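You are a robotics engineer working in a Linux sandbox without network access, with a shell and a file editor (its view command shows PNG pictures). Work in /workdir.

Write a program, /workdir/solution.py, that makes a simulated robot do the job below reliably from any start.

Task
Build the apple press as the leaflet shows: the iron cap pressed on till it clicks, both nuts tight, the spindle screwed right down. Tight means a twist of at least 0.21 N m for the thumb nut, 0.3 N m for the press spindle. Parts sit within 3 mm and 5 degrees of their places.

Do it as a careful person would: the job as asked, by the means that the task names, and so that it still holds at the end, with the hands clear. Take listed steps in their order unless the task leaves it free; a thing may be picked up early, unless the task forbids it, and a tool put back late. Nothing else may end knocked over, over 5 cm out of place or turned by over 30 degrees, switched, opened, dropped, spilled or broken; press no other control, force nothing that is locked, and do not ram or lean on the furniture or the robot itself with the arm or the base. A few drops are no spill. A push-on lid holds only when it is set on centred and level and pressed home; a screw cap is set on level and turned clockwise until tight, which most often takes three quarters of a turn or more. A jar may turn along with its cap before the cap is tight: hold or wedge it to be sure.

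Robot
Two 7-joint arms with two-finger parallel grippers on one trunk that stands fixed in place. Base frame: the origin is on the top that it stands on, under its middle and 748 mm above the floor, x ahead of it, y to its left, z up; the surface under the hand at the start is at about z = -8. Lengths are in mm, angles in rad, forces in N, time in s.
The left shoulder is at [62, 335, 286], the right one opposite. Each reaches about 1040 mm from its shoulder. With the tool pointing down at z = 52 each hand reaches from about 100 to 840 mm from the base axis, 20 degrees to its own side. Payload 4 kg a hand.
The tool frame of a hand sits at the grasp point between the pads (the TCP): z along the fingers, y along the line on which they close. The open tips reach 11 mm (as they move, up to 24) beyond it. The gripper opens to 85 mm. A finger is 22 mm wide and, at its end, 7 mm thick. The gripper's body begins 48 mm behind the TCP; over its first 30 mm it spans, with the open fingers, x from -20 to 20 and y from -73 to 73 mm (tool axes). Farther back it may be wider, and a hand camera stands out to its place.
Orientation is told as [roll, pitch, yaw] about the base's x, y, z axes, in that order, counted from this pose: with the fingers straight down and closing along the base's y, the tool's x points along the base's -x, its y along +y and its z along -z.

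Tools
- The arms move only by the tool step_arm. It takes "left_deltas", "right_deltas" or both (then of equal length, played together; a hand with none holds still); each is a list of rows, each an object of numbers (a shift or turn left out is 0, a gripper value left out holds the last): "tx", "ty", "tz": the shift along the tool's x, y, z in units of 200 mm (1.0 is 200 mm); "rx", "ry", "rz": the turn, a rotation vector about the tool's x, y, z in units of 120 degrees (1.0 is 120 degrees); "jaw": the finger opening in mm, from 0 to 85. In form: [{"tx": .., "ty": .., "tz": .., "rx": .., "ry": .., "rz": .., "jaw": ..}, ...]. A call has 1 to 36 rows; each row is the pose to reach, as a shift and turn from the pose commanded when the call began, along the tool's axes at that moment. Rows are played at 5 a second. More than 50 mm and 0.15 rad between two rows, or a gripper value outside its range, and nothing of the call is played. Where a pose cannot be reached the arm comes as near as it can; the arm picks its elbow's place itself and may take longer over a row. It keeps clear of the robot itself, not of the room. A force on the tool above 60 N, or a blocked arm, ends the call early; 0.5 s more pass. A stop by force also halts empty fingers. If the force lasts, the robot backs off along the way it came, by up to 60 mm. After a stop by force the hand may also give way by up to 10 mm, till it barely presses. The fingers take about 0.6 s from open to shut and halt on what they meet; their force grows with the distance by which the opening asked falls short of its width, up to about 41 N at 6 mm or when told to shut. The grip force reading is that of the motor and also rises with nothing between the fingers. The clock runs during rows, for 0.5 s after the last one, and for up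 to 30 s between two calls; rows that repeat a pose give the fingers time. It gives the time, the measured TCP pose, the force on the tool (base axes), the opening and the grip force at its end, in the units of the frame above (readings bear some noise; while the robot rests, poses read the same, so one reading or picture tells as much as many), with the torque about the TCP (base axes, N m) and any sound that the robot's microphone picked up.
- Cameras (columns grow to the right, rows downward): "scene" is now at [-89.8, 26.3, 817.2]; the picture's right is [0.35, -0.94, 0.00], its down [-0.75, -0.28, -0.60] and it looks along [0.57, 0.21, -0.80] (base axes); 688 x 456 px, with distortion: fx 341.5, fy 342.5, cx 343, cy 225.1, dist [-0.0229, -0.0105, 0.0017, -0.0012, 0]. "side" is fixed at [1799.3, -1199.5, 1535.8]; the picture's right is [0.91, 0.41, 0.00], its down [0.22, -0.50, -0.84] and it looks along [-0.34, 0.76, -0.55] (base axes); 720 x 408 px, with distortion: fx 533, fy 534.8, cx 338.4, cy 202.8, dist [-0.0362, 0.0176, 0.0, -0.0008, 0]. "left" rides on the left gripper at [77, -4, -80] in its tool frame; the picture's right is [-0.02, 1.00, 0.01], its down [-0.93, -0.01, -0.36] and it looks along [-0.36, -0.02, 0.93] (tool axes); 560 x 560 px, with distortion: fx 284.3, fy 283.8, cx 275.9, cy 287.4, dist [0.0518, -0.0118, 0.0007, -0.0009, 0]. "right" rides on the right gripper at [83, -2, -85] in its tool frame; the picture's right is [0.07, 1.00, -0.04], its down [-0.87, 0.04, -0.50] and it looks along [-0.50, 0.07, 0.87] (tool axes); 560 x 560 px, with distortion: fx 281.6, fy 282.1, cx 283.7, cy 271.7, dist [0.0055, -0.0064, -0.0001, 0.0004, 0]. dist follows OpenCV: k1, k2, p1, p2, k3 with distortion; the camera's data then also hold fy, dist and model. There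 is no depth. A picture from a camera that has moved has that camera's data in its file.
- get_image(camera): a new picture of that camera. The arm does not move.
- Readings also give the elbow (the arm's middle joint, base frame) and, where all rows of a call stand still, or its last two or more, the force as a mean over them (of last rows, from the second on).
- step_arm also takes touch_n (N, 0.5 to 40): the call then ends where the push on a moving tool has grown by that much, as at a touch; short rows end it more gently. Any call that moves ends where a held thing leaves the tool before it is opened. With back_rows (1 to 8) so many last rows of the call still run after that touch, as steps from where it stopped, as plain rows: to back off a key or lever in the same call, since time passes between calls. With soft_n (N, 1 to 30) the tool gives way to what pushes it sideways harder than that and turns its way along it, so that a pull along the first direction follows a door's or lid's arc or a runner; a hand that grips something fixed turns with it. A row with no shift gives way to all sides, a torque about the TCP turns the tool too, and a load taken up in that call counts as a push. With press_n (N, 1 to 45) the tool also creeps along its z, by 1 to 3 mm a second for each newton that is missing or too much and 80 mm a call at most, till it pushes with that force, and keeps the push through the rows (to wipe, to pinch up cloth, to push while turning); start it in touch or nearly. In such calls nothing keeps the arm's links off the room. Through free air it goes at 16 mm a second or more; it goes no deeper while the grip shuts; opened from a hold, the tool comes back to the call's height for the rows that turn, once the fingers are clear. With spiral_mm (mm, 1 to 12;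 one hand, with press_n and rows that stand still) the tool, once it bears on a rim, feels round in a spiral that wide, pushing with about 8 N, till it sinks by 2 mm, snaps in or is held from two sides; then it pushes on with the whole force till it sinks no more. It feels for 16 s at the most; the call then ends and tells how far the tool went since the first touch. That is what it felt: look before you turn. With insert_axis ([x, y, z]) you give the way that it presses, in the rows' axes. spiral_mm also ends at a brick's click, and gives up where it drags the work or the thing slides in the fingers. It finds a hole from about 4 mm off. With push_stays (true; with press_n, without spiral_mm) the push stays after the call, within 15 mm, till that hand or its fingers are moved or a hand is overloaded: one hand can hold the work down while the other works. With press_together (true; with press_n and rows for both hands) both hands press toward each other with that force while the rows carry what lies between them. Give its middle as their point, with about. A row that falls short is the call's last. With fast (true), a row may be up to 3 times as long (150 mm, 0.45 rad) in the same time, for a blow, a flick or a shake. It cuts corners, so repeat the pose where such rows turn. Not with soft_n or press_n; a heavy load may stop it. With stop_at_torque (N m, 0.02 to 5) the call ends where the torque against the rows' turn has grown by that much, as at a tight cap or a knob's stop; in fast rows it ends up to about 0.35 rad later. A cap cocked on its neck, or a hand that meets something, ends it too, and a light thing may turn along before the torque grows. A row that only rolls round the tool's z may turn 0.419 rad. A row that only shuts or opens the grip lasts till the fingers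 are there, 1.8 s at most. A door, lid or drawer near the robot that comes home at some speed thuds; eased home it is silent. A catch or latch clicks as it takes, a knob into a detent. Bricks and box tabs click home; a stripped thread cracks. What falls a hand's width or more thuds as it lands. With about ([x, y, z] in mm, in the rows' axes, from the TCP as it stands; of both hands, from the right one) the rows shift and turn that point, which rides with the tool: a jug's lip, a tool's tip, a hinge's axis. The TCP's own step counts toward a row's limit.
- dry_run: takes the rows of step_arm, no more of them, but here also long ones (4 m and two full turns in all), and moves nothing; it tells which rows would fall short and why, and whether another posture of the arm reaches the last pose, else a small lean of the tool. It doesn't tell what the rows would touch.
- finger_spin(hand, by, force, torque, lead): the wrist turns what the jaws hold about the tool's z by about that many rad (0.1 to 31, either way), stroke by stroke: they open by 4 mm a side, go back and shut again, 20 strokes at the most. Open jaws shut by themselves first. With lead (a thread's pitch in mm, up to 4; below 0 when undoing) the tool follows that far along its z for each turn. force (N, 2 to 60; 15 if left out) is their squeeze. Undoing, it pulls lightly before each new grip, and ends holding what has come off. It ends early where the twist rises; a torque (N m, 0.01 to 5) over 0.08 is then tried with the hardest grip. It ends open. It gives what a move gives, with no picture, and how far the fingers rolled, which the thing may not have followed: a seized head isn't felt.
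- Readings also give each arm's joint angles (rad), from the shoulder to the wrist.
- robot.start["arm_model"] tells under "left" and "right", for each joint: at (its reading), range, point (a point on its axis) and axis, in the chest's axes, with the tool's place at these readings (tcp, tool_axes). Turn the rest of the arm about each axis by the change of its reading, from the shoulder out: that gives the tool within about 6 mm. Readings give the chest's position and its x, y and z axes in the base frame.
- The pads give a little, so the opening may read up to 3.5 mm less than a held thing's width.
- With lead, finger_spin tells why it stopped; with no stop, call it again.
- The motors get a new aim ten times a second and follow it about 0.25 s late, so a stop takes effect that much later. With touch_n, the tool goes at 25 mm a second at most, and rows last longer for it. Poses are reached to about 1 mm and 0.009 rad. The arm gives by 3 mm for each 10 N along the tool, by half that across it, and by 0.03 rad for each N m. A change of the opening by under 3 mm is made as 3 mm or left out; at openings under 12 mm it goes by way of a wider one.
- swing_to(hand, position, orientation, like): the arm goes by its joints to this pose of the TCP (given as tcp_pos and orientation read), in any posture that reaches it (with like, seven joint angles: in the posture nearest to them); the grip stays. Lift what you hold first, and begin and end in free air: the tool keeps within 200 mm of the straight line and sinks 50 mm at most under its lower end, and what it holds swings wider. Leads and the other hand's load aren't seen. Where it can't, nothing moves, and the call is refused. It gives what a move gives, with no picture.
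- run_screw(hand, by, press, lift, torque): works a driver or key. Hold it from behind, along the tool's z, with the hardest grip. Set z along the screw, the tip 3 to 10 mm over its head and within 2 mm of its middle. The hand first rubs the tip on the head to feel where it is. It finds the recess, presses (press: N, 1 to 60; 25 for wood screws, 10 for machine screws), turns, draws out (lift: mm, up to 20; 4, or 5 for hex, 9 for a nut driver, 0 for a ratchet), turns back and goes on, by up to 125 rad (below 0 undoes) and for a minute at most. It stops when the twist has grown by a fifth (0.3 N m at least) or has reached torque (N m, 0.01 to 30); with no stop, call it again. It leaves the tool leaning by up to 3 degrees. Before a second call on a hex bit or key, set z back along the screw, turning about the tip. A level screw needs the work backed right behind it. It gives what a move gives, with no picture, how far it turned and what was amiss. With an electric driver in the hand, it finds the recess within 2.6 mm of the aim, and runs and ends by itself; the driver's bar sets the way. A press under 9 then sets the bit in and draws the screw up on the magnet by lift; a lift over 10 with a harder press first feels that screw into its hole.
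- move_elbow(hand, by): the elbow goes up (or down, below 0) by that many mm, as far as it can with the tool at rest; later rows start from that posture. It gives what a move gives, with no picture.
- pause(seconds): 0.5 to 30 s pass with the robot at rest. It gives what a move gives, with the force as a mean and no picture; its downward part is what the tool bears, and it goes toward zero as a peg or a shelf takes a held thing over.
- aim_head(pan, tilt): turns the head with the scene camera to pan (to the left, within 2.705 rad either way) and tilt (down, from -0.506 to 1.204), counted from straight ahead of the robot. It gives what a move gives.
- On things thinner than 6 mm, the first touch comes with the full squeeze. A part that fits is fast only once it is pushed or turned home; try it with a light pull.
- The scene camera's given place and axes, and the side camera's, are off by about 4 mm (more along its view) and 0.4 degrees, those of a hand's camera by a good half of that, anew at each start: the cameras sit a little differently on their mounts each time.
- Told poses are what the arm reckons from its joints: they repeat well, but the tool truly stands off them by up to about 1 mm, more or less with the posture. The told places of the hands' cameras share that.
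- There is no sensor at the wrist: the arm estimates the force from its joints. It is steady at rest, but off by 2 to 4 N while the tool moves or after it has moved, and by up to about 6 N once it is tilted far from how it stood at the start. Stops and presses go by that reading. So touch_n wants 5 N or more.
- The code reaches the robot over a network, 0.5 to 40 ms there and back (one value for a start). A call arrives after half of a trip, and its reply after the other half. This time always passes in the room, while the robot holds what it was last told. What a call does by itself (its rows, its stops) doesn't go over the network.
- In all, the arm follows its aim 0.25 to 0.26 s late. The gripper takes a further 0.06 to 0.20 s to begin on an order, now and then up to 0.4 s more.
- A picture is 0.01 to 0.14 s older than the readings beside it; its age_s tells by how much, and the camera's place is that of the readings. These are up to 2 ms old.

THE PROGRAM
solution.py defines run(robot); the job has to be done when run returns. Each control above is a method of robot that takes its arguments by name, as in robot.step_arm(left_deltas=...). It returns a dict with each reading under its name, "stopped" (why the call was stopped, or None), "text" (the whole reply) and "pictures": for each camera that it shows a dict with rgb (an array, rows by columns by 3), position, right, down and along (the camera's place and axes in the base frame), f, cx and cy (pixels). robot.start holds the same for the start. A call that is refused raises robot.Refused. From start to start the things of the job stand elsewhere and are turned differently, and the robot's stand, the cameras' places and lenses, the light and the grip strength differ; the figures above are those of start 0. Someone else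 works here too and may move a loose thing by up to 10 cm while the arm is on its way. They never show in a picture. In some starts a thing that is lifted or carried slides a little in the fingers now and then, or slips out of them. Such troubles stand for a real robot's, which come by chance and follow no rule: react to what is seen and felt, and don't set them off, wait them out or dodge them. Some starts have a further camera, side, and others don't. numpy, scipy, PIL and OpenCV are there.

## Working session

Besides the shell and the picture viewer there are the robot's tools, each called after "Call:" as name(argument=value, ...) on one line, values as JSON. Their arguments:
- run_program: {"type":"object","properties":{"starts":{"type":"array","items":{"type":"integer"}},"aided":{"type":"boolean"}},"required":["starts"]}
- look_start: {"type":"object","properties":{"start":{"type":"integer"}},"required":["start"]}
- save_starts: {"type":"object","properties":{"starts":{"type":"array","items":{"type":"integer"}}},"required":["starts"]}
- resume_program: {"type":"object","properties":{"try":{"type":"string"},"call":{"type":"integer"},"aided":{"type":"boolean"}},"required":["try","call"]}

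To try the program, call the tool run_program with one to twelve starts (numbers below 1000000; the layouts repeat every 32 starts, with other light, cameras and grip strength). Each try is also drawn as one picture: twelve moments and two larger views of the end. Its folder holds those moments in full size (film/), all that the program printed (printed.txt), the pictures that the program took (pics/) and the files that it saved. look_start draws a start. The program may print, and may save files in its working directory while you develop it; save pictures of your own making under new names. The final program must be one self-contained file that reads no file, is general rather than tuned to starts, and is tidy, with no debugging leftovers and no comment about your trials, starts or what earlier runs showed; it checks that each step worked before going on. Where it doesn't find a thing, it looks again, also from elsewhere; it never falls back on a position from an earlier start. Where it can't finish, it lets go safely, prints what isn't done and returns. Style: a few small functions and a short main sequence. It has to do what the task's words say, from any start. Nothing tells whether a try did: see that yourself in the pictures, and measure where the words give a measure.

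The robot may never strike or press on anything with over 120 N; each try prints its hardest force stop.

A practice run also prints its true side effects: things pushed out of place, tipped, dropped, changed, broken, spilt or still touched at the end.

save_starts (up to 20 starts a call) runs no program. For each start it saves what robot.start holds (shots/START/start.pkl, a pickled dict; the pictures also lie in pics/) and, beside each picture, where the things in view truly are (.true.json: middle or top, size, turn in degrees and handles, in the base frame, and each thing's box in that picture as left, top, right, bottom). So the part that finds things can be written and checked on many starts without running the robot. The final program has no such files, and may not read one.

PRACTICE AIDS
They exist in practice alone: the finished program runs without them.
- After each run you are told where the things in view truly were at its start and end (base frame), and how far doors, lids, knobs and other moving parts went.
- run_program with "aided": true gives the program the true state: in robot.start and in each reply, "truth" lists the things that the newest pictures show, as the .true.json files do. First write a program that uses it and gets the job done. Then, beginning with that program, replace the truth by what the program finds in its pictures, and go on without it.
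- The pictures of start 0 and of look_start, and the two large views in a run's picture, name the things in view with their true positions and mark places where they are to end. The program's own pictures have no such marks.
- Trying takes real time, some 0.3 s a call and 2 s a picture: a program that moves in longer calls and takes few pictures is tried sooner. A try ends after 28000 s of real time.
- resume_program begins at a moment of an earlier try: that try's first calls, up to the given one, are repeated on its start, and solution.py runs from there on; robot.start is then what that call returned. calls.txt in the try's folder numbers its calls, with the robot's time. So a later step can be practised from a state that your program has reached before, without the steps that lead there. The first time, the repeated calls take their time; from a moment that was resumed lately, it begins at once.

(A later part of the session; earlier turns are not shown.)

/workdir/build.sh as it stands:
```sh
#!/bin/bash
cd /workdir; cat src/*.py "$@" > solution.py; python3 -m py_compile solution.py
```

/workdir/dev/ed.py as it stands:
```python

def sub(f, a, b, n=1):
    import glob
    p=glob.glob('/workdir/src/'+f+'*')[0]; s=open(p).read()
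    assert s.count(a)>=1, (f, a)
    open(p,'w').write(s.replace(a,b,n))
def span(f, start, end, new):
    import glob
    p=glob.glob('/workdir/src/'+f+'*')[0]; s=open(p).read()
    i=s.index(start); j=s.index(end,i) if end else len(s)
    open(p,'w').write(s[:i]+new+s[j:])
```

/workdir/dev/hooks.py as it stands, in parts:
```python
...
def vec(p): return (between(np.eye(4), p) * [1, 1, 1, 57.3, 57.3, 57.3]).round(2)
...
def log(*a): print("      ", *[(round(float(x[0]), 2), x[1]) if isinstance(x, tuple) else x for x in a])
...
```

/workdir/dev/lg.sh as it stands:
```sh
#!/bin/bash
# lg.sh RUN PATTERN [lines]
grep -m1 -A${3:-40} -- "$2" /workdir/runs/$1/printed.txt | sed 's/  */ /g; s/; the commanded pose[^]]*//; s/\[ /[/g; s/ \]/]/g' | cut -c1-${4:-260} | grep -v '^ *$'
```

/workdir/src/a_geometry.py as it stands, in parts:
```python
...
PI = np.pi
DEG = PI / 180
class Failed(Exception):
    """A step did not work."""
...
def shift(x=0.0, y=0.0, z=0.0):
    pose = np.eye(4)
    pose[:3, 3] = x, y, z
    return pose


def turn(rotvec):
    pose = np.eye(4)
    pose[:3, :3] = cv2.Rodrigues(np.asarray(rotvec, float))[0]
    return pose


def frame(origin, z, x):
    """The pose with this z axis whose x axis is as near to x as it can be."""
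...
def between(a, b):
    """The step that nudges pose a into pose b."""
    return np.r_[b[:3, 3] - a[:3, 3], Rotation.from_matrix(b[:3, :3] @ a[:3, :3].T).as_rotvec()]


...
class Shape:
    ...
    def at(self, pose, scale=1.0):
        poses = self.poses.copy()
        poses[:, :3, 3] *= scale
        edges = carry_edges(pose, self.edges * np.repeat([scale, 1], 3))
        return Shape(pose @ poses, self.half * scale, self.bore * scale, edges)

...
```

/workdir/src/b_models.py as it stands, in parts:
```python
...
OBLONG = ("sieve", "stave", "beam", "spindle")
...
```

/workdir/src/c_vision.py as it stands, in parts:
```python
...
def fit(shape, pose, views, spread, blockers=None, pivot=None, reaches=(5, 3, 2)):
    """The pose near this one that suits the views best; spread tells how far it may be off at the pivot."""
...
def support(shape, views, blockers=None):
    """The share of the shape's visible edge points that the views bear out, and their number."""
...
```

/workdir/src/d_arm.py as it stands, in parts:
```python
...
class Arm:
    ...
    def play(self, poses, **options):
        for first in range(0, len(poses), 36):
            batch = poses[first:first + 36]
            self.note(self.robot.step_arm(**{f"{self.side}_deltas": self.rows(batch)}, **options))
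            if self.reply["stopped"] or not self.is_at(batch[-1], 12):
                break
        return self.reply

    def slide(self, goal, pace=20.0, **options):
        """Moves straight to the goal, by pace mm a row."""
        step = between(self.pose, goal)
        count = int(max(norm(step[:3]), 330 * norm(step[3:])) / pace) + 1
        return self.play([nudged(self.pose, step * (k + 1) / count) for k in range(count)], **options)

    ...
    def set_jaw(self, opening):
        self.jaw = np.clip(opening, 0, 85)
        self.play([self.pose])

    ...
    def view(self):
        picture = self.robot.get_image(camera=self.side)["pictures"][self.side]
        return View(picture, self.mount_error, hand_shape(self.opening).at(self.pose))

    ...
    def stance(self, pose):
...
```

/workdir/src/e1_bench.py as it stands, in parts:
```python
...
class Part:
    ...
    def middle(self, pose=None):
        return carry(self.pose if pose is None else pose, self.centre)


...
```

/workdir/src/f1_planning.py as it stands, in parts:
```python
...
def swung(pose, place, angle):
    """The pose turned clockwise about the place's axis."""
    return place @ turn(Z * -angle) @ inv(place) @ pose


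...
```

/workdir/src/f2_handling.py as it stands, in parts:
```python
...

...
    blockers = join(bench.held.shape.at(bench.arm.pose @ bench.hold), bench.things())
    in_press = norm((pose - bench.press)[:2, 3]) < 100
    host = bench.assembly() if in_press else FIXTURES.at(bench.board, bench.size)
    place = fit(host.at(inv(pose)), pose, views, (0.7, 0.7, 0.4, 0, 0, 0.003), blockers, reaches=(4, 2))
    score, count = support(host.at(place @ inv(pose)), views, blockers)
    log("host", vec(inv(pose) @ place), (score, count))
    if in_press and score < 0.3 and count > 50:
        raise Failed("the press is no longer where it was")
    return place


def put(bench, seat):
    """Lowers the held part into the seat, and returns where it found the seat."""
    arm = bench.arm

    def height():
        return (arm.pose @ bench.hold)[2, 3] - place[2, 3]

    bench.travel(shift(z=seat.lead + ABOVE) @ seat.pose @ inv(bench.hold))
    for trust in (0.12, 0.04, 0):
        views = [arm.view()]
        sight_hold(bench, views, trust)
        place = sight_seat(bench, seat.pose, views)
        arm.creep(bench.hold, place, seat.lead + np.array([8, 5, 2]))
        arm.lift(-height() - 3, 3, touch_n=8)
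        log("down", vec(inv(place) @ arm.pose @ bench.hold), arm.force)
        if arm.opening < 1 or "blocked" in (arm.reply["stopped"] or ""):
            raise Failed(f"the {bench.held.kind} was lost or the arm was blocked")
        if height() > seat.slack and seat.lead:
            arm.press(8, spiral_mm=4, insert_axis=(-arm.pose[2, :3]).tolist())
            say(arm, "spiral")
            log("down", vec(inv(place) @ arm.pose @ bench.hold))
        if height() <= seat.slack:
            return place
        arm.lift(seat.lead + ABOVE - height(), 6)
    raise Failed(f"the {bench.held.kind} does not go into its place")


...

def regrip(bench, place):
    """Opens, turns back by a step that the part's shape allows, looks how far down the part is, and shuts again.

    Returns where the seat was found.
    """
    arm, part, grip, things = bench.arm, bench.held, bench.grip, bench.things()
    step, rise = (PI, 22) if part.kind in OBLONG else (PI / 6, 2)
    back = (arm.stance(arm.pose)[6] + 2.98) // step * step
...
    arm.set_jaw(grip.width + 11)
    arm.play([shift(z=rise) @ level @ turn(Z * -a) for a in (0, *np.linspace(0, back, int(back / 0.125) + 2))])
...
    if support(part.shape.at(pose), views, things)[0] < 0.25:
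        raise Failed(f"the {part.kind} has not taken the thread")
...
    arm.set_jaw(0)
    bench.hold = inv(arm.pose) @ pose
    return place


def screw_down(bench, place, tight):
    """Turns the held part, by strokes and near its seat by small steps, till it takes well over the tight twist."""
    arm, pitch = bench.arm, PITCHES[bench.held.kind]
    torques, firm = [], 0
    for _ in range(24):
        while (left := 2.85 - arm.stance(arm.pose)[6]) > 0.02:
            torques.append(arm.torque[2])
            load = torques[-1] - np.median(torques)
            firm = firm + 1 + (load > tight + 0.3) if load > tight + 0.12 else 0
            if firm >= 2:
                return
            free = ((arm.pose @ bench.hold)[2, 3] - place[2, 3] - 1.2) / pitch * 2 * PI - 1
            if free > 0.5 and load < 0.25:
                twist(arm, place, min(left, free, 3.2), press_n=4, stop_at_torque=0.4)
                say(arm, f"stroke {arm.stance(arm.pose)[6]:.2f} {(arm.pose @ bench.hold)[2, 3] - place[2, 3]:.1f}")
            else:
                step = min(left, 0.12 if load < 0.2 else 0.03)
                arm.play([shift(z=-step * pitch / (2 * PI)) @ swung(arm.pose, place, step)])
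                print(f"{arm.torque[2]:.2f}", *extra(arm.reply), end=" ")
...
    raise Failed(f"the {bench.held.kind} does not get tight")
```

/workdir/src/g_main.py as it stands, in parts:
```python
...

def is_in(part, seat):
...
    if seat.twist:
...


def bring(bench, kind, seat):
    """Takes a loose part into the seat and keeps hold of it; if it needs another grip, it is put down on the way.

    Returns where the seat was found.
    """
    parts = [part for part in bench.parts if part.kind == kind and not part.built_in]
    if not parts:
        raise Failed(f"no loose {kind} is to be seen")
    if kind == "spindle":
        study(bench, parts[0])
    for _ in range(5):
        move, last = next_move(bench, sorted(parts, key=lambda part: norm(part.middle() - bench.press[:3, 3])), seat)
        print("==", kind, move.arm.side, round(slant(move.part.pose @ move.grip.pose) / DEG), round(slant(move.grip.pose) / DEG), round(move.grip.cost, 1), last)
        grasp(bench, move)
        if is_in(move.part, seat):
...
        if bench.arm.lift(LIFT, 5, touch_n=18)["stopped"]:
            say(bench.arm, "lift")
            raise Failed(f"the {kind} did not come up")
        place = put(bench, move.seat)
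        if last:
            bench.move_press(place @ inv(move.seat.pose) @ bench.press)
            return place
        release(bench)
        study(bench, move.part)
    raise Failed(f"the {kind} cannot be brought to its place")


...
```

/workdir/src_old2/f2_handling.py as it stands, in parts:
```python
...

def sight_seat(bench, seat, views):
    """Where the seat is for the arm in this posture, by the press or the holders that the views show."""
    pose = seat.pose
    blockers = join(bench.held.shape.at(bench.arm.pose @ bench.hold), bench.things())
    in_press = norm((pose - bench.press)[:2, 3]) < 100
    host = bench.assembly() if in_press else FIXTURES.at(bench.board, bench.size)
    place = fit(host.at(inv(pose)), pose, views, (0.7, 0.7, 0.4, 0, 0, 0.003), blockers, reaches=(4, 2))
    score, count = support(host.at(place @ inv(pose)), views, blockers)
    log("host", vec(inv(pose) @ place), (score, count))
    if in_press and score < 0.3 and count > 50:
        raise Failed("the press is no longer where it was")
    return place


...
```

```bash
cd /workdir && for s in 6 13 2 14; do dev/lg.sh 020_start$s "== spindle" 22 140 | grep -v " at \| shut \|host\|gone\|MISH"; echo; done
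```

```text
== spindle left 3 85 3.0 False
 pregrasp [-1.31 -1.14 -0.03 -1.08 0.98 -0.46] (0.48, 139)
 hold [0.89 -0.65 -1.09 -0.52 0.28 -0.4] 0.49 0.48
 down [-0.27 -0.41 0.96 -0.42 -0.31 -0.46] [1.6 -4.7 1.]
 studied [520.72 85.16 181.85 0.03 0.2 15.49] 0.54
== spindle left 0 0 0.0 True
 pregrasp [1.55 -0.76 0.07 -0.25 -0.68 -0.14] (0.61, 102)
 ** 262.0 heard: thud
 hold [-0.41 -0.75 0.78 -0.48 -0.08 -0.12] 0.57 0.55
 down [-0.75 -0.45 -3.09 0.14 0.04 0.] [-1.2 -0.4 0.1]
 273.4 stroke 2.71 -32.5 f [-0.5 -0.9 -1.] t [0.16 -0.14 -0.04] o 20.7 34.9 []
 stands [-0.06 -0.03 -33.57 -0.06 -0.02 176.81] [0.06 0.03 -1.07 -0.01 0.04 0.44] (0.16, 88)
 found spindle 0.28 [346. 171. -5. -1. -5. 4.]

== spindle left 12 85 2.3 False
 pregrasp [0.83 -0.52 -0.02 -0.58 -0.27 0.67] (0.41, 129)
 hold [-1.04 -0.05 -0.04 0.49 0.07 -0.25] 0.52 0.52
 down [-0.19 -0.16 -3.52 0.17 -0.05 -0.03] [0.4 -1. -1.8]
 studied [492.18 56.94 174.7 -2.07 -0.06 -28.35] 0.46
== spindle left 2 0 0.0 True
 pregrasp [-1.29 0.88 0.02 0.71 1.39 -0.03] (0.61, 110)
 ** 260.8 heard: thud
 hold [0.4 0.45 1.23 -0.26 -0.42 0.41] 0.46 0.46
 down [0.04 0.7 -2.97 -0.09 0.19 0.03] [0.4 -0.1 -0.6]
 271.0 stroke 2.85 -32.7 f [0.2 0.2 -0.5] t [0.01 -0.06 0.06] o 20.7 38.3 []
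 stands [-0.02 -0. -32.02 0.01 -0. -148.73] [0.02 -0.01 0.64 0. 0.01 -0.] (0.08, 88)
 found plunger 0.36 [662. 426. 1. -6. -6. -25.]

== spindle right 2 85 2.0 False
 pregrasp [1.03 -2.12 0.68 -1.9 -1.52 -2.13] (0.51, 137)
 hold [-1.2 0.5 0.79 -1.35 1.07 -0.4] 0.53 0.52
 down [0.3 0.34 14.05 0.2 0.07 0.25] [3.9 0.5 5.]
 262.7 spiral f [2.6 0.2 4.6] t [-0.53 -0.04 0.09] o 10.4 24.8 ['the right tool went since the first touch: [-1.0, 3.9, -14.7]', 'stopped in
 down [0.38 -5.55 -0.04 -2.01 0.66 0.51]
 studied [488.58 -22.29 176.87 0.69 1.58 -176.53] 0.56
== spindle right 1 0 0.0 True
 pregrasp [0.66 0.34 0.01 0.1 -0.49 0.03] (0.63, 102)
 ** 298.4 heard: thud
 hold [0.02 0.39 1.28 -1.13 0.56 1.2] 0.55 0.54
 down [-0.33 -0.06 -3.21 -0.07 0.14 0.25] [0.7 0.8 -0.5]
 309.7 stroke 2.89 -20.1 f [1.3 -0.1 0.3] t [-0.09 -0.07 -0.03] o 20.8 24.4 []
 stands [0.01 -0.01 -19.71 -0.01 0.01 -175.14] [-0.01 0.01 0.4 -0. -0.01 1.22] (0.1, 102)

== spindle left 2 85 2.0 False
 pregrasp [0.04 -0.41 0.05 -0.47 -0.32 1.13] (0.43, 125)
 hold [0.1 -0.26 0.34 0.09 0.48 -0.38] 0.45 0.45
 down [-0.21 -0.31 1.85 -0.14 0.41 -0.12] [-1. -3.9 1.4]
 studied [510.55 296.21 173.29 -0.58 -0.15 41.46] 0.53
== spindle left 1 0 0.0 True
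 pregrasp [0.43 0.87 -0.01 0.29 0.06 0.03] (0.62, 104)
 hold [0.09 0.03 1.33 -0.4 -0.79 0.13] 0.57 0.57
 down [-0.06 -0.39 -2.88 -0. -0.02 0.3] [-0.4 -0.4 -1.3]
 283.5 stroke 2.88 -18.5 f [-1.3 -0.6 -1.7] t [0.11 -0.33 0.31] o 20.0 39.5 []
 stands [-0.02 -0.1 -17.27 0.02 0.06 -172.29] [0.03 0.1 1.21 -0.04 0.01 1.16] (0.12, 100)
```

```bash
cd /workdir && python3 - <<'E'
import sys; sys.path.insert(0,'dev')
from ed import *
sub('f2','''def sight_seat(bench, seat, views):
    """Where the seat is for the arm in this posture, by the press or the holders that the views show."""
    pose = seat.pose
''','''def sight_seat(bench, pose, views):
    """Where a seat is for the arm in this posture, by the press or the holders that the views show."""
''')
sub('f2','sight_seat(bench, seat, views)','sight_seat(bench, seat.pose, views)')
span('f2','def regrip','def screw_down','''def regrip(bench, place):
    """Opens, turns back by a step that the part's shape allows, looks how far down the part is, and shuts again.

    Returns where the seat was found.
    """
    arm, part, grip, things = bench.arm, bench.held, bench.grip, bench.things()
    step, rise = (PI, 22) if part.kind in OBLONG else (PI / 6, 2)
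    back = (arm.stance(arm.pose)[6] + 2.98) // step * step
    pose, level = arm.pose @ bench.hold, frame(arm.pose[:3, 3], -Z, arm.pose[:3, 0])
    arm.set_jaw(grip.width + 11)
    arm.play([shift(z=rise) @ level @ turn(Z * -a) for a in (0, *np.linspace(0, back, int(back / 0.125) + 2))])
    views, bench.hold = [arm.view()], inv(arm.pose) @ pose
    place = sight_seat(bench, place, views)
    expected = frame(np.r_[place[:2, 3], pose[2, 3]], Z, pose[:3, 0])
    pose = fit(part.shape, expected, views, (0.2, 0.2, 1.5, 0.005, 0.005, 0.05 * (part.kind in OBLONG)), things)
    log("stands", vec(inv(place) @ pose), vec(inv(expected) @ pose), support(part.shape.at(pose), views, things), (place - level)[:2, 3])
    if support(part.shape.at(pose), views, things)[0] < 0.25:
        raise Failed(f"the {part.kind} has not taken the thread")
    heading = swung(level, place, -back - between(expected, pose)[5])[:3, 0]
    arm.slide(frame(np.r_[place[:2, 3], pose[2, 3] + grip.pose[2, 3]], -Z, heading), 12)
    arm.set_jaw(0)
    bench.hold = inv(arm.pose) @ pose
    return place


''')
sub('f2','        regrip(bench, place)\n','        place = regrip(bench, place)\n')
span('g_','def is_in','def bring','''def is_in(part, seat):
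    """Whether the part already stands in the seat, or on its thread."""
    off, lean = part.middle() - part.middle(seat.pose), np.arccos(min(part.pose[2, 2], 1))
    if seat.twist:
        return norm(off[:2]) < 7 and off[2] < seat.slack and lean < 7 * DEG
    return norm(off) < 2 and lean < 3 * DEG


''')
sub('g_','            return move.seat.pose\n','            return regrip(bench, move.seat.pose) if seat.twist else move.seat.pose\n')
E
./build.sh dev/hooks.py
```

```text
(no output)
```

Call:
run_program(starts=[40,41,42,43,44,45,65,66])

```text
start 40: the program ran to its end; ended at 814 s after 363 calls; force stops 4, the hardest at 83 N; side effects: none; picture: runs/021_start40/film.png
truly, at the start (base frame, mm): oak stave middle [615.0, -122.0, 60.0], turned -83.0 degrees; oak stave middle [599.0, -86.0, 60.0], turned -94.0 degrees; oak stave middle [603.0, -41.0, 60.0], turned -99.0 degrees; oak stave middle [588.0, 4.0, 60.0], turned -84.0 degrees; oak stave middle [610.0, 48.0, 60.0], turned -94.0 degrees; oak stave middle [511.0, -120.0, 60.0], turned -92.0 degrees; oak stave middle [497.0, -78.0, 60.0], turned -94.0 degrees; oak stave middle [501.0, -33.0, 60.0], turned 88.0 degrees; oak stave middle [488.0, 16.0, 60.0], turned -93.0 degrees; oak stave middle [508.0, 56.0, 60.0], turned -99.0 degrees; drain ring middle [715.0, 511.0, 9.0], turned -83.0 degrees; spout sieve middle [708.0, 321.0, 26.0], turned -104.0 degrees; basket hoop middle [464.0, 457.0, 13.0], turned 125.0 degrees; wooden plunger middle [529.0, 608.0, 61.0], turned 81.0 degrees; cross beam middle [692.0, -73.0, 15.0], turned -107.0 degrees; iron cap middle [695.0, 593.0, 12.0], turned -143.0 degrees
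truly, at the end (base frame, mm): oak stave middle [615.0, -125.0, 60.0], turned -84.0 degrees; oak stave middle [551.0, -127.0, 9.0], turned 176.0 degrees; oak stave middle [579.0, 267.0, 87.0], turned 158.0 degrees; oak stave middle [547.0, 270.0, 87.0], turned 14.0 degrees; oak stave middle [519.0, 253.0, 87.0], turned -130.0 degrees; oak stave middle [512.0, -194.0, 13.0], turned 86.0 degrees; oak stave middle [501.0, -36.0, 38.0], turned 175.0 degrees; oak stave middle [539.0, 170.0, 87.0], turned 159.0 degrees; oak stave middle [515.0, 192.0, 87.0], turned 122.0 degrees; oak stave middle [507.0, 223.0, 87.0], turned 85.0 degrees; drain ring middle [560.0, 218.0, 36.0], turned -83.0 degrees; spout sieve middle [645.0, 212.0, 53.0], turned -94.0 degrees; basket hoop middle [464.0, 457.0, 13.0], turned 125.0 degrees; wooden plunger middle [530.0, 608.0, 61.0], turned 81.0 degrees; cross beam middle [692.0, -73.0, 15.0], turned -107.0 degrees; iron cap middle [695.0, 593.0, 12.0], turned -143.0 degrees
                                                                                                                                                                                                                                                                                                                                                                                                                                                                                                                                                                                                                                                                                                                                                                                                                                                                                                                                                                                                                                                                                                                                                                                                                                                                                                                                                                                                                                  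                                                                                                                                                                                                                                                                                   
SUMMARY [(7, 1, "Failed('the stave does not sit in its place')", 392.8), (7, 2, "Failed('stopped in row 8 (left hand): the force on the tool passed its limit at 83 N (the readings are from after the stop); the commanded pose is now the measured one')", 482.2), (7, 3, "Failed('stopped in row 8 (left hand): the force on the tool passed its limit at 81 N (the readings are from after the stop); the commanded pose is now the measured one')", 579.6), (7, 4, "Failed('stopped in row 8 (left hand): the force on the tool passed its limit at 81 N (the readings are from after the stop); the commanded pose is now the measured one')", 690.0), (7, 5, "Failed('stopped in row 8 (left hand): the force on the tool passed its limit at 82 N (the readings are from after the stop); the commanded pose is now the measured one')", 793.4)] [] cpu 248 real 1465

start 41: the simulator could not run this start; take another

start 42: the program ran to its end; ended at 1655 s after 809 calls; force stops 0; side effects: none; picture: runs/021_start42/film.png
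truly, at the start (base frame, mm): oak stave middle [538.0, -121.0, 64.0], turned -91.0 degrees; oak stave middle [556.0, -80.0, 64.0], turned -92.0 degrees; oak stave middle [557.0, -35.0, 64.0], turned -92.0 degrees; oak stave middle [558.0, 11.0, 64.0], turned -89.0 degrees; oak stave middle [577.0, 73.0, 64.0], turned -79.0 degrees; oak stave middle [450.0, -123.0, 64.0], turned -92.0 degrees; oak stave middle [451.0, -77.0, 64.0], turned -91.0 degrees; oak stave middle [453.0, -32.0, 64.0], turned -92.0 degrees; oak stave middle [454.0, 14.0, 64.0], turned -92.0 degrees; oak stave middle [455.0, 60.0, 64.0], turned 92.0 degrees; drain ring middle [613.0, 442.0, 11.0], turned 58.0 degrees; spout sieve middle [676.0, 312.0, 29.0], turned -97.0 degrees; basket hoop middle [397.0, 448.0, 15.0], turned 4.0 degrees; wooden plunger middle [358.0, 594.0, 62.0], turned 115.0 degrees; cross beam middle [659.0, -124.0, 18.0], turned -145.0 degrees; iron cap middle [696.0, 438.0, 14.0], turned 35.0 degrees
truly, at the end (base frame, mm): oak stave middle [536.0, 200.0, 92.0], turned -131.0 degrees; oak stave middle [541.0, 263.0, 92.0], turned -59.0 degrees; oak stave middle [517.0, 284.0, 92.0], turned 157.0 degrees; oak stave middle [485.0, 287.0, 92.0], turned -167.0 degrees; oak stave middle [443.0, 241.0, 92.0], turned 85.0 degrees; oak stave middle [550.0, 231.0, 92.0], turned -95.0 degrees; oak stave middle [508.0, 183.0, 92.0], turned 13.0 degrees; oak stave middle [475.0, 187.0, 92.0], turned -23.0 degrees; oak stave middle [450.0, 209.0, 92.0], turned -59.0 degrees; oak stave middle [457.0, 270.0, 92.0], turned 49.0 degrees; drain ring middle [496.0, 237.0, 39.0], turned 126.0 degrees; spout sieve middle [583.0, 227.0, 56.0], turned -96.0 degrees; basket hoop middle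 [496.0, 235.0, 143.0], turned -32.0 degrees; wooden plunger middle [497.0, 236.0, 102.0], turned -148.0 degrees; cross beam middle [496.0, 236.0, 191.0], turned -96.0 degrees; iron cap middle [497.0, 236.0, 157.0], turned 140.0 degrees
                                                                                                                                                                                                                                                                                                                                                                                                                                                                                                                                                                                                                                                                                                                                                                                                                                                                                                                                                                                                                                                                                                                                                                                                                                                                                                                                                                                                                                                                                                                                                                                                                                                                                                                                                                                                                                                                                                                                                                                                                                                                                                                                                                                                          
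SUMMARY [(16, 1, "Failed('the press is no longer where it was')", 917.7), (16, 2, "Failed('the nut does not go into its place')", 1076.4), (16, 3, "Failed('the nut does not go into its place')", 1264.4), (16, 4, "Failed('the nut does not go into its place')", 1451.6), (16, 5, "Failed('the nut does not go into its place')", 1632.7)] [(614.8, 'heard: snap')] cpu 413 real 3437

start 43: the program ran to its end; ended at 1515 s after 680 calls; force stops 0; side effects: press nut1 was turned back after it was tightened; picture: runs/021_start43/film.png
truly, at the start (base frame, mm): oak stave middle [758.0, -209.0, 67.0], turned -48.0 degrees; oak stave middle [717.0, -200.0, 67.0], turned -54.0 degrees; oak stave middle [698.0, -144.0, 67.0], turned -48.0 degrees; oak stave middle [668.0, -111.0, 67.0], turned -48.0 degrees; oak stave middle [617.0, -84.0, 67.0], turned -45.0 degrees; oak stave middle [683.0, -278.0, 67.0], turned -43.0 degrees; oak stave middle [653.0, -245.0, 67.0], turned -45.0 degrees; oak stave middle [623.0, -212.0, 67.0], turned -48.0 degrees; oak stave middle [572.0, -193.0, 67.0], turned -37.0 degrees; oak stave middle [563.0, -147.0, 67.0], turned -48.0 degrees; drain ring middle [421.0, 233.0, 16.0], turned 67.0 degrees; spout sieve middle [499.0, 177.0, 33.0], turned -32.0 degrees; basket hoop middle [312.0, 127.0, 20.0], turned 20.0 degrees; wooden plunger middle [142.0, 257.0, 63.0], turned 50.0 degrees; cross beam middle [755.0, -64.0, 22.0], turned -39.0 degrees; iron cap middle [326.0, 382.0, 19.0], turned 67.0 degrees
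truly, at the end (base frame, mm): oak stave middle [521.0, 36.0, 94.0], turned -49.0 degrees; oak stave middle [494.0, 53.0, 94.0], turned 167.0 degrees; oak stave middle [461.0, 50.0, 94.0], turned -158.0 degrees; oak stave middle [437.0, 29.0, 94.0], turned -121.0 degrees; oak stave middle [443.0, -32.0, 94.0], turned 130.0 degrees; oak stave middle [534.0, 7.0, 94.0], turned 95.0 degrees; oak stave middle [526.0, -25.0, 94.0], turned 59.0 degrees; oak stave middle [502.0, -46.0, 94.0], turned -157.0 degrees; oak stave middle [470.0, -49.0, 94.0], turned -13.0 degrees; oak stave middle [430.0, -3.0, 94.0], turned -85.0 degrees; drain ring middle [483.0, 1.0, 43.0], turned 66.0 degrees; spout sieve middle [546.0, 58.0, 60.0], turned -49.0 degrees; basket hoop middle [482.0, 3.0, 144.0], turned -13.0 degrees; wooden plunger middle [483.0, 3.0, 103.0], turned 12.0 degrees; cross beam middle [483.0, 1.0, 190.0], turned -49.0 degrees; iron cap middle [483.0, 3.0, 158.0], turned 65.0 degrees
                                                                                                                                                                                                                                                                                                                                                                                                                                                                                                                                                                                                                                                                                                                                                                                                                                                                                                                                                                                                                                                                                                                                                                                                                                                                                                                                                                                                                                                   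                                                                                                                                                                                                                                                                                                                                                                                                                                                                                                                                                                                                                                                                                                                                                           
SUMMARY [(16, 1, "Failed('the nut has not taken the thread')", 775.4), (16, 2, "Failed('the nut does not go into its place')", 942.6), (16, 3, "Failed('the nut does not go into its place')", 1121.3), (16, 4, "Failed('the nut does not go into its place')", 1308.8), (16, 5, "Failed('the nut does not go into its place')", 1492.3)] [(583.4, 'heard: snap')] cpu 415 real 3233

start 44: the program ran to its end; ended at 1719 s after 895 calls; force stops 0; side effects: none; picture: runs/021_start44/film.png
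truly, at the start (base frame, mm): oak stave middle [537.0, -189.0, 63.0], turned -96.0 degrees; oak stave middle [541.0, -145.0, 63.0], turned -96.0 degrees; oak stave middle [525.0, -88.0, 63.0], turned -112.0 degrees; oak stave middle [551.0, -57.0, 63.0], turned -96.0 degrees; oak stave middle [555.0, -13.0, 63.0], turned 84.0 degrees; oak stave middle [458.0, -160.0, 63.0], turned -79.0 degrees; oak stave middle [423.0, -141.0, 63.0], turned -102.0 degrees; oak stave middle [425.0, -96.0, 63.0], turned -95.0 degrees; oak stave middle [450.0, -46.0, 63.0], turned 80.0 degrees; oak stave middle [455.0, -2.0, 63.0], turned -96.0 degrees; drain ring middle [688.0, 371.0, 12.0], turned 112.0 degrees; spout sieve middle [689.0, 235.0, 28.0], turned -100.0 degrees; basket hoop middle [372.0, 387.0, 11.0], turned 116.0 degrees; wooden plunger middle [418.0, 572.0, 60.0], turned 167.0 degrees; cross beam middle [598.0, -263.0, 6.0], turned 172.0 degrees; iron cap middle [718.0, 509.0, 14.0], turned -26.0 degrees
truly, at the end (base frame, mm): oak stave middle [560.0, 148.0, 89.0], turned -98.0 degrees; oak stave middle [517.0, 104.0, 89.0], turned -171.0 degrees; oak stave middle [485.0, 109.0, 89.0], turned 154.0 degrees; oak stave middle [500.0, 206.0, 89.0], turned -170.0 degrees; oak stave middle [471.0, 191.0, 89.0], turned 46.0 degrees; oak stave middle [546.0, 118.0, 89.0], turned 46.0 degrees; oak stave middle [555.0, 180.0, 89.0], turned 118.0 degrees; oak stave middle [532.0, 202.0, 89.0], turned -26.0 degrees; oak stave middle [463.0, 132.0, 89.0], turned 118.0 degrees; oak stave middle [458.0, 163.0, 89.0], turned 81.0 degrees; drain ring middle [510.0, 155.0, 39.0], turned 165.0 degrees; spout sieve middle [593.0, 143.0, 55.0], turned 82.0 degrees; basket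 hoop middle [509.0, 155.0, 139.0], turned -18.0 degrees; wooden plunger middle [510.0, 155.0, 99.0], turned 5.0 degrees; cross beam middle [508.0, 156.0, 185.0], turned -99.0 degrees; iron cap middle [510.0, 155.0, 153.0], turned 152.0 degrees
                                                                                                                                                                                                                                                                                                                                                                                                                                                                                                                                                                                                                                                                                                                                                                                                                                                                                                                                                                                                                                                                                                                                                                                                                                                                                                                                                                                                                                                                                                                                                                                                                                                                                                                                                                                                                                                                                                                                   
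SUMMARY [(6, 1, "Failed('stopped in row 11 (left hand): the held thing left the tool; the commanded pose is now the measured one')", 332.8), (15, 1, "Failed('the beam is no longer where it was')", 668.1), (17, 1, "Failed('the nut does not sit in its place')", 1162.5), (17, 2, "Failed('the nut has not taken the thread')", 1470.4), (17, 3, "Failed('the nut is no longer where it was')", 1555.0), (17, 4, "Failed('no loose nut is to be seen')", 1598.0), (17, 5, "Failed('no loose nut is to be seen')", 1685.1)] [(332.8, 'heard: thud'), (332.8, 'stopped in row 11 (left hand): the held thing left'), (655.7, 'heard: snap')] cpu 601 real 3728

start 45: the program ran to its end; ended at 1577 s after 849 calls; force stops 0; side effects: none; picture: runs/021_start45/film.png
truly, at the start (base frame, mm): oak stave middle [277.0, -197.0, 62.0], turned -148.0 degrees; oak stave middle [321.0, -188.0, 62.0], turned 40.0 degrees; oak stave middle [353.0, -158.0, 62.0], turned 43.0 degrees; oak stave middle [385.0, -128.0, 62.0], turned -137.0 degrees; oak stave middle [410.0, -83.0, 62.0], turned -136.0 degrees; oak stave middle [204.0, -133.0, 62.0], turned -150.0 degrees; oak stave middle [252.0, -115.0, 62.0], turned -137.0 degrees; oak stave middle [284.0, -85.0, 62.0], turned -134.0 degrees; oak stave middle [303.0, -31.0, 62.0], turned -119.0 degrees; oak stave middle [348.0, -25.0, 62.0], turned 46.0 degrees; drain ring middle [704.0, 135.0, 11.0], turned 7.0 degrees; spout sieve middle [683.0, 45.0, 28.0], turned -146.0 degrees; basket hoop middle [607.0, 216.0, 15.0], turned -118.0 degrees; wooden plunger middle [658.0, 431.0, 58.0], turned 145.0 degrees; cross beam middle [336.0, -259.0, 18.0], turned 44.0 degrees; iron cap middle [853.0, 211.0, 14.0], turned 169.0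 degrees
truly, at the end (base frame, mm): oak stave middle [532.0, 50.0, 89.0], turned -146.0 degrees; oak stave middle [553.0, 107.0, 89.0], turned 106.0 degrees; oak stave middle [535.0, 133.0, 89.0], turned -38.0 degrees; oak stave middle [506.0, 144.0, 89.0], turned 178.0 degrees; oak stave middle [455.0, 111.0, 89.0], turned 70.0 degrees; oak stave middle [551.0, 75.0, 89.0], turned -110.0 degrees; oak stave middle [501.0, 41.0, 89.0], turned 178.0 degrees; oak stave middle [472.0, 52.0, 89.0], turned -38.0 degrees; oak stave middle [454.0, 79.0, 89.0], turned 106.0 degrees; oak stave middle [475.0, 135.0, 89.0], turned 34.0 degrees; drain ring middle [505.0, 93.0, 38.0], turned 88.0 degrees; spout sieve middle [582.0, 64.0, 55.0], turned 70.0 degrees; basket hoop middle [504.0, 92.0, 138.0], turned -146.0 degrees; wooden plunger middle [503.0, 93.0, 98.0], turned 16.0 degrees; cross beam middle [504.0, 93.0, 183.0], turned 70.0 degrees; iron cap middle [503.0, 93.0, 152.0], turned -90.0 degrees
                                                                                                                                                                                                                                                                                                                                                                                                                                                                                                                                                                                                                                                                                                                                                                                                                                                                                                                                                                                                                                                                                                                                                                                                                                                                                                                                                                                                                                     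                                                                                                                                                                                                                                                                                                                                                                                                                                                                                                                                                                                                                                           
SUMMARY [(8, 1, "Failed('the stave is no longer where it was')", 385.3), (16, 1, "Failed('the press is no longer where it was')", 1087.6), (16, 2, "Failed('the nut does not go into its place')", 1224.0), (16, 3, "Failed('the arm did not get there')", 1287.2), (16, 4, "Failed('the press is no longer where it was')", 1407.9), (16, 5, "Failed('the press is no longer where it was')", 1554.7)] [(673.5, 'heard: snap'), (1057.1, 'stopped in row 1 (left hand): the held thing left ')] cpu 481 real 3480

start 65: the program ran to its end; ended at 1549 s after 703 calls; force stops 0; side effects: none; picture: runs/021_start65/film.png
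truly, at the start (base frame, mm): oak stave middle [530.0, -80.0, 65.0], turned -90.0 degrees; oak stave middle [510.0, -49.0, 65.0], turned -90.0 degrees; oak stave middle [490.0, 1.0, 65.0], turned -100.0 degrees; oak stave middle [484.0, 46.0, 65.0], turned -89.0 degrees; oak stave middle [510.0, 86.0, 65.0], turned -90.0 degrees; oak stave middle [407.0, -94.0, 65.0], turned 92.0 degrees; oak stave middle [386.0, -38.0, 65.0], turned -91.0 degrees; oak stave middle [427.0, 10.0, 65.0], turned -91.0 degrees; oak stave middle [408.0, 41.0, 65.0], turned -90.0 degrees; oak stave middle [425.0, 93.0, 65.0], turned 84.0 degrees; drain ring middle [614.0, 593.0, 13.0], turned 115.0 degrees; spout sieve middle [619.0, 353.0, 30.0], turned -94.0 degrees; basket hoop middle [390.0, 442.0, 17.0], turned 36.0 degrees; wooden plunger middle [364.0, 596.0, 66.0], turned -49.0 degrees; cross beam middle [606.0, 8.0, 20.0], turned 85.0 degrees; iron cap middle [591.0, 488.0, 16.0], turned -147.0 degrees
truly, at the end (base frame, mm): oak stave middle [492.0, 220.0, 92.0], turned 50.0 degrees; oak stave middle [496.0, 282.0, 92.0], turned 122.0 degrees; oak stave middle [470.0, 303.0, 92.0], turned -22.0 degrees; oak stave middle [406.0, 226.0, 92.0], turned -58.0 degrees; oak stave middle [411.0, 287.0, 92.0], turned 50.0 degrees; oak stave middle [504.0, 251.0, 92.0], turned 86.0 degrees; oak stave middle [464.0, 203.0, 92.0], turned 14.0 degrees; oak stave middle [431.0, 205.0, 92.0], turned -22.0 degrees; oak stave middle [438.0, 305.0, 92.0], turned 14.0 degrees; oak stave middle [399.0, 257.0, 92.0], turned -94.0 degrees; drain ring middle [452.0, 254.0, 41.0], turned 112.0 degrees; spout sieve middle [537.0, 248.0, 58.0], turned -94.0 degrees; basket hoop middle [452.0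, 254.0, 143.0], turned -22.0 degrees; wooden plunger middle [452.0, 254.0, 102.0], turned -16.0 degrees; cross beam middle [452.0, 254.0, 189.0], turned 86.0 degrees; iron cap middle [452.0, 254.0, 157.0], turned -60.0 degrees
                                                                                                                                                                                                                                                                                                                                                                                                                                                                                                                                                                                                                                                                                                                                                                                                                                                                                                                                                                                                                                                                                                                                                                                                                                                                                                                                                                                                                                                                                                                                                                                                                                                                                                                                                                                                                                                                                                                                                                                                                                                                                                                                                                                                           
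SUMMARY [(16, 1, "Failed('the press is no longer where it was')", 789.3), (16, 2, "Failed('the nut does not go into its place')", 963.6), (16, 3, "Failed('the nut does not go into its place')", 1155.2), (16, 4, "Failed('the nut does not go into its place')", 1345.8), (16, 5, "Failed('the nut does not go into its place')", 1527.8)] [(571.2, 'heard: snap')] cpu 383 real 3267

start 66: the program ran to its end; ended at 1508 s after 670 calls; force stops 0; side effects: none; picture: runs/021_start66/film.png
truly, at the start (base frame, mm): oak stave middle [761.0, -222.0, 60.0], turned -44.0 degrees; oak stave middle [742.0, -180.0, 60.0], turned -44.0 degrees; oak stave middle [711.0, -150.0, 60.0], turned -44.0 degrees; oak stave middle [673.0, -136.0, 60.0], turned -44.0 degrees; oak stave middle [647.0, -90.0, 60.0], turned -44.0 degrees; oak stave middle [690.0, -292.0, 60.0], turned -54.0 degrees; oak stave middle [673.0, -252.0, 60.0], turned -48.0 degrees; oak stave middle [642.0, -222.0, 60.0], turned -44.0 degrees; oak stave middle [610.0, -192.0, 60.0], turned -42.0 degrees; oak stave middle [578.0, -139.0, 60.0], turned -29.0 degrees; drain ring middle [338.0, 342.0, 10.0], turned -140.0 degrees; spout sieve middle [513.0, 164.0, 26.0], turned -44.0 degrees; basket hoop middle [236.0, 50.0, 14.0], turned 119.0 degrees; wooden plunger middle [147.0, 170.0, 61.0], turned 136.0 degrees; cross beam middle [789.0, -98.0, 16.0], turned -53.0 degrees; iron cap middle [392.0, 175.0, 13.0], turned 110.0 degrees
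truly, at the end (base frame, mm): oak stave middle [524.0, 16.0, 87.0], turned -44.0 degrees; oak stave middle [495.0, 30.0, 87.0], turned 173.0 degrees; oak stave middle [464.0, 24.0, 87.0], turned -152.0 degrees; oak stave middle [442.0, 1.0, 87.0], turned 64.0 degrees; oak stave middle [438.0, -30.0, 87.0], turned -80.0 degrees; oak stave middle [538.0, -13.0, 87.0], turned -80.0 degrees; oak stave middle [534.0, -44.0, 87.0], turned -115.0 degrees; oak stave middle [512.0, -67.0, 87.0], turned -152.0 degrees; oak stave middle [481.0, -72.0, 87.0], turned 172.0 degrees; oak stave middle [452.0, -58.0, 87.0], turned -45.0 degrees; drain ring middle [486.0, -20.0, 36.0], turned -88.0 degrees; spout sieve middle [546.0, 40.0, 53.0], turned -44.0 degrees; basket hoop middle [489.0, -22.0, 136.0], turned 136.0 degrees; wooden plunger middle [489.0, -21.0, 96.0], turned 154.0 degrees; cross beam middle [488.0, -21.0, 181.0], turned -44.0 degrees; iron cap middle [489.0, -21.0, 150.0], turned 2.0 degrees
                                                                                                                                                                                                                                                                                                                                                                                                                                                                                                                                                                                                                                                                                                                                                                                                                                                                                                                                                                                                                                                                                                                                                                                                                                                                                                                                                                                                                                      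                                                                                                                                                                                                                                                                                                                                                                                                                                                                                                                                                                                                                                                                                                                                                               
SUMMARY [(17, 1, "Failed('the nut has not taken the thread')", 1167.0), (17, 2, "Failed('no loose nut is to be seen')", 1219.2), (17, 3, "Failed('the nut cannot be gripped where it lies')", 1298.4), (17, 4, "Failed('the nut cannot be gripped where it lies')", 1377.5), (17, 5, "Failed('the nut cannot be gripped where it lies')", 1469.3)] [(631.4, 'heard: snap')] cpu 639 real 3316
```

```bash
cd /workdir; for s in 42 43; do dev/lg.sh 021_start$s "== nut" 34 150 | grep -v " at \| shut \|gone\|^ *elbow"; echo; done
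```

```text
== nut left 0 0 0.0 True
 pregrasp [-0.49 0.19 0. -0.03 -0. 0.] (0.64, 86)
 hold [0.07 0.45 -0.57 0.01 0.18 -0.] 0.61 0.61
 host [-0.47 0.26 0.44 0. 0. 0.05] (0.58, 486)
 down [0.18 -0.44 8.5 0.04 0.24 0.12] [2.2 -0.2 -0.3]
 686.5 stroke 1.64 8.2 f [-1.4 0.8 2.3] t [0.07 0.08 0.11] o 29.6 38.1 []
 688.8 stroke 2.85 8.0 f [-2.7 3.2 4.7] t [0.03 0.12 0.1] o 29.6 38.9 []
 host [0.56 -0.53 0.28 0. 0. -0.14] (0.58, 803)
 stands [0.28 -0.21 5.84 0.11 0.02 107.87] [-0.28 -0.2 -1.88 0.07 -0.07 -0.] (0.72, 76) [0.16 0.07]
 708.1 stroke 0.29 5.7 f [-1.9 -1.3 2.5] t [0.2 0.24 0.02] o 29.6 39.7 []
 712.4 stroke 2.85 5.3 f [-1.3 -1.1 5.2] t [0.04 0.33 0.05] o 29.6 38.8 []
 host [-0.18 -0.36 0.22 0. 0. -0.07] (0.56, 725)
 stands [-0.06 0.06 4.8 -0.08 0. 138.14] [0.09 -0.01 -0.32 -0.02 0.06 -0.] (0.69, 76) [0.66 0.23]
 731.9 stroke 0.30 4.8 f [-2. -2.5 4.4] t [0.06 0.25 0.07] o 29.6 38.4 []
 736.2 stroke 2.84 4.2 f [-2.3 -2.9 3.3] t [0.11 0.07 0.06] o 29.6 38.7 []
 host [-0.29 -0.24 0.45 0. 0. -0.02] (0.57, 734)
 stands [-0.12 0.25 3.11 -0.1 0.18 168.99] [0.16 -0.22 -0.64 0.12 0.08 0.] (0.68, 76) [0.12 -0.38]
 755.5 stroke 0.29 2.7 f [-2.4 -1.9 2.9] t [0.04 0.22 0.16] o 29.6 38.6 []
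 759.9 stroke 2.85 2.4 f [-7.8 -1.9 3.6] t [0.02 0.15 0.03] o 29.6 38.5 []
 host [0.08 -0.8 0.17 0. 0. -0.11] (0.58, 674)
 stands [-0. 0.24 1.29 -0.06 -0.21 -160.96] [-0.08 -0.22 -0.94 0.14 -0.06 0.] (0.65, 76) [0.53 0.13]
0.03 0.09 0.06 0.09 0.01 0.03 0.01 0.11 781.7 stroke -0.97 1.1 f [-1.8 -6.5 4.7] t [-0.16 0.05 0.14] o 29.6 38.8 []
0.06 0.06 0.05 0.03 0.07 0.10 0.05 0.07 0.07 0.01 0.09 0.03 0.15 0.09 0.06 0.05 -0.04 0.10 0.09 0.07 0.17 0.00 0.15 0.09 0.03 0.08 0.03 0.01 0.03 -0.0
 stands [-0.28 0.46 -0.48 -0.05 -0.25 -131.04] [-0.16 -0.51 -1.06 0.17 -0.12 0.] (0.61, 76) [0.24 -0.18]
0.05 0.07 0.04 0.13 0.07 0.05 0.03 0.07 0.03 0.02 0.08 0.09 0.03 -0.04 0.12 0.08 0.01 -0.04 -0.12 0.04 0.04 0.03 0.05 0.03 -0.02 0.03 0.08 0.10 0.09 0
 stands [-0.04 0.06 -1.77 -0.02 -0.04 -100.01] [-0.06 -0.05 -0.47 0.02 -0.03 -0.] (0.25, 78) [0.5 0.07]
0.00 0.11 0.02 0.06 0.05 0.02 0.15 -0.01 0.03 0.06 0.07 -0.01 0.02 0.06 -0.03 0.00 -0.03 0.00 0.01 -0.01 0.05 0.02 0.08 0.02 -0.02 0.01 0.03 0.04 -0.0
!! MISHAP 16 1 Failed('the press is no longer where it was') 917.7 []
 found nut 0.47 [804. -248. 10. 90. 2. -5.]
 found spindle 0.35 [532. 527. 13. 10. 114. 123.]
== nut left 0 0 0.0 True

== nut left 0 0 0.0 True
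 pregrasp [0.82 -0.08 -0.04 -0.01 -0.04 -0.] (0.57, 89)
 hold [-0.84 0.11 -0.32 -0.02 -0.21 -0.] 0.66 0.66
 host [-0.07 -0.12 0.26 0. 0. 0.05] (0.56, 724)
 down [-0.19 0.02 7.42 0.07 -0.1 0.28] [2.8 -0.3 -2.9]
 639.7 stroke 2.85 6.9 f [0.1 0.8 3.4] t [-0.02 0.25 0.07] o 28.8 29.8 []
 host [0.22 -0.07 0.07 0. 0. 0.11] (0.56, 602)
 stands [-0.05 0.1 6.64 0.09 -0.08 -152.02] [-0. -0.11 -0.22 0.07 0.05 0.] (0.7, 77) [1.16 -0.57]
 659.3 stroke 0.29 5.6 f [-2. 3.6 2.1] t [-0.26 0.18 0.05] o 28.8 29.8 []
 663.6 stroke 2.86 4.8 f [-2.9 3. 3.5] t [-0.12 0.06 0.03] o 28.8 29.7 []
 host [0.46 -0.25 0.69 0. 0. -0.04] (0.59, 494)
 stands [-0.1 0.1 5.03 0.11 -0.15 -121.89] [-0.04 -0.14 0.89 0.15 0.02 -0.] (0.7, 77) [-0.06 -0.92]
 683.0 stroke 0.28 4.2 f [0.2 1.8 2.1] t [0.09 0.24 -0.04] o 28.8 30.0 []
 687.3 stroke 2.88 3.0 f [-1.6 6.3 3.7] t [-0.14 0.19 -0.09] o 28.1 29.9 []
 host [0.32 -0.54 -0.01 0. 0. -0.03] (0.56, 447)
 stands [-0.1 0.18 2.82 0.06 -0.19 -92.47] [-0.18 -0.11 -0.23 0.16 -0.08 0.] (0.65, 76) [-1.75 -0.84]
 708.0 stroke 0.29 1.7 f [0.4 6.4 3.6] t [0.27 -0.19 0.02] o 28.1 29.7 []
 710.9 stroke 1.91 1.2 f [-2.8 9.7 4.4] t [-0.07 0.02 0.1] o 28.1 29.4 []
-0.01 0.07 0.07 -0.01 0.10 0.02 0.01 0.03 host [0.69 -0.68 -0. 0. 0. 0.] (0.57, 423)
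 stands [-0.07 0.26 1.2 -0.05 -0.21 -61.71] [-0.26 0.06 0.27 0.06 -0.2 -0.] (0.61, 76) [-0.69 -1.77]
0.02 -0.03 -0.08 0.00 0.07 0.07 0.04 0.03 0.05 -0.09 0.02 0.09 0.06 0.07 0.02 0.12 0.04 0.07 0.14 0.01 0.01 0.03 -0.03 0.16 0.06 0.12 0.05 -0.05 0.03 
 host [1.22 2.18 0.11 0. 0. -0.24] (0.48, 723)
 stands [0.01 0.02 3.12 -0.01 0.01 -31.96] [-0.01 0.02 -0.66 -0.01 0. 0.] (0.09, 43) [-7.46 2.42]
!! MISHAP 16 1 Failed('the nut has not taken the thread') 775.4 []
 found nut 0.43 [663. 55. 12. 0. -0. 42.]
 found spindle 0.31 [365. 279. 17. 54. -85. -95.]
== nut left 0 0 0.0 True
 pregrasp [-0.09 0.51 -0.03 0.01 -0.02 -0.] (0.63, 88)
```

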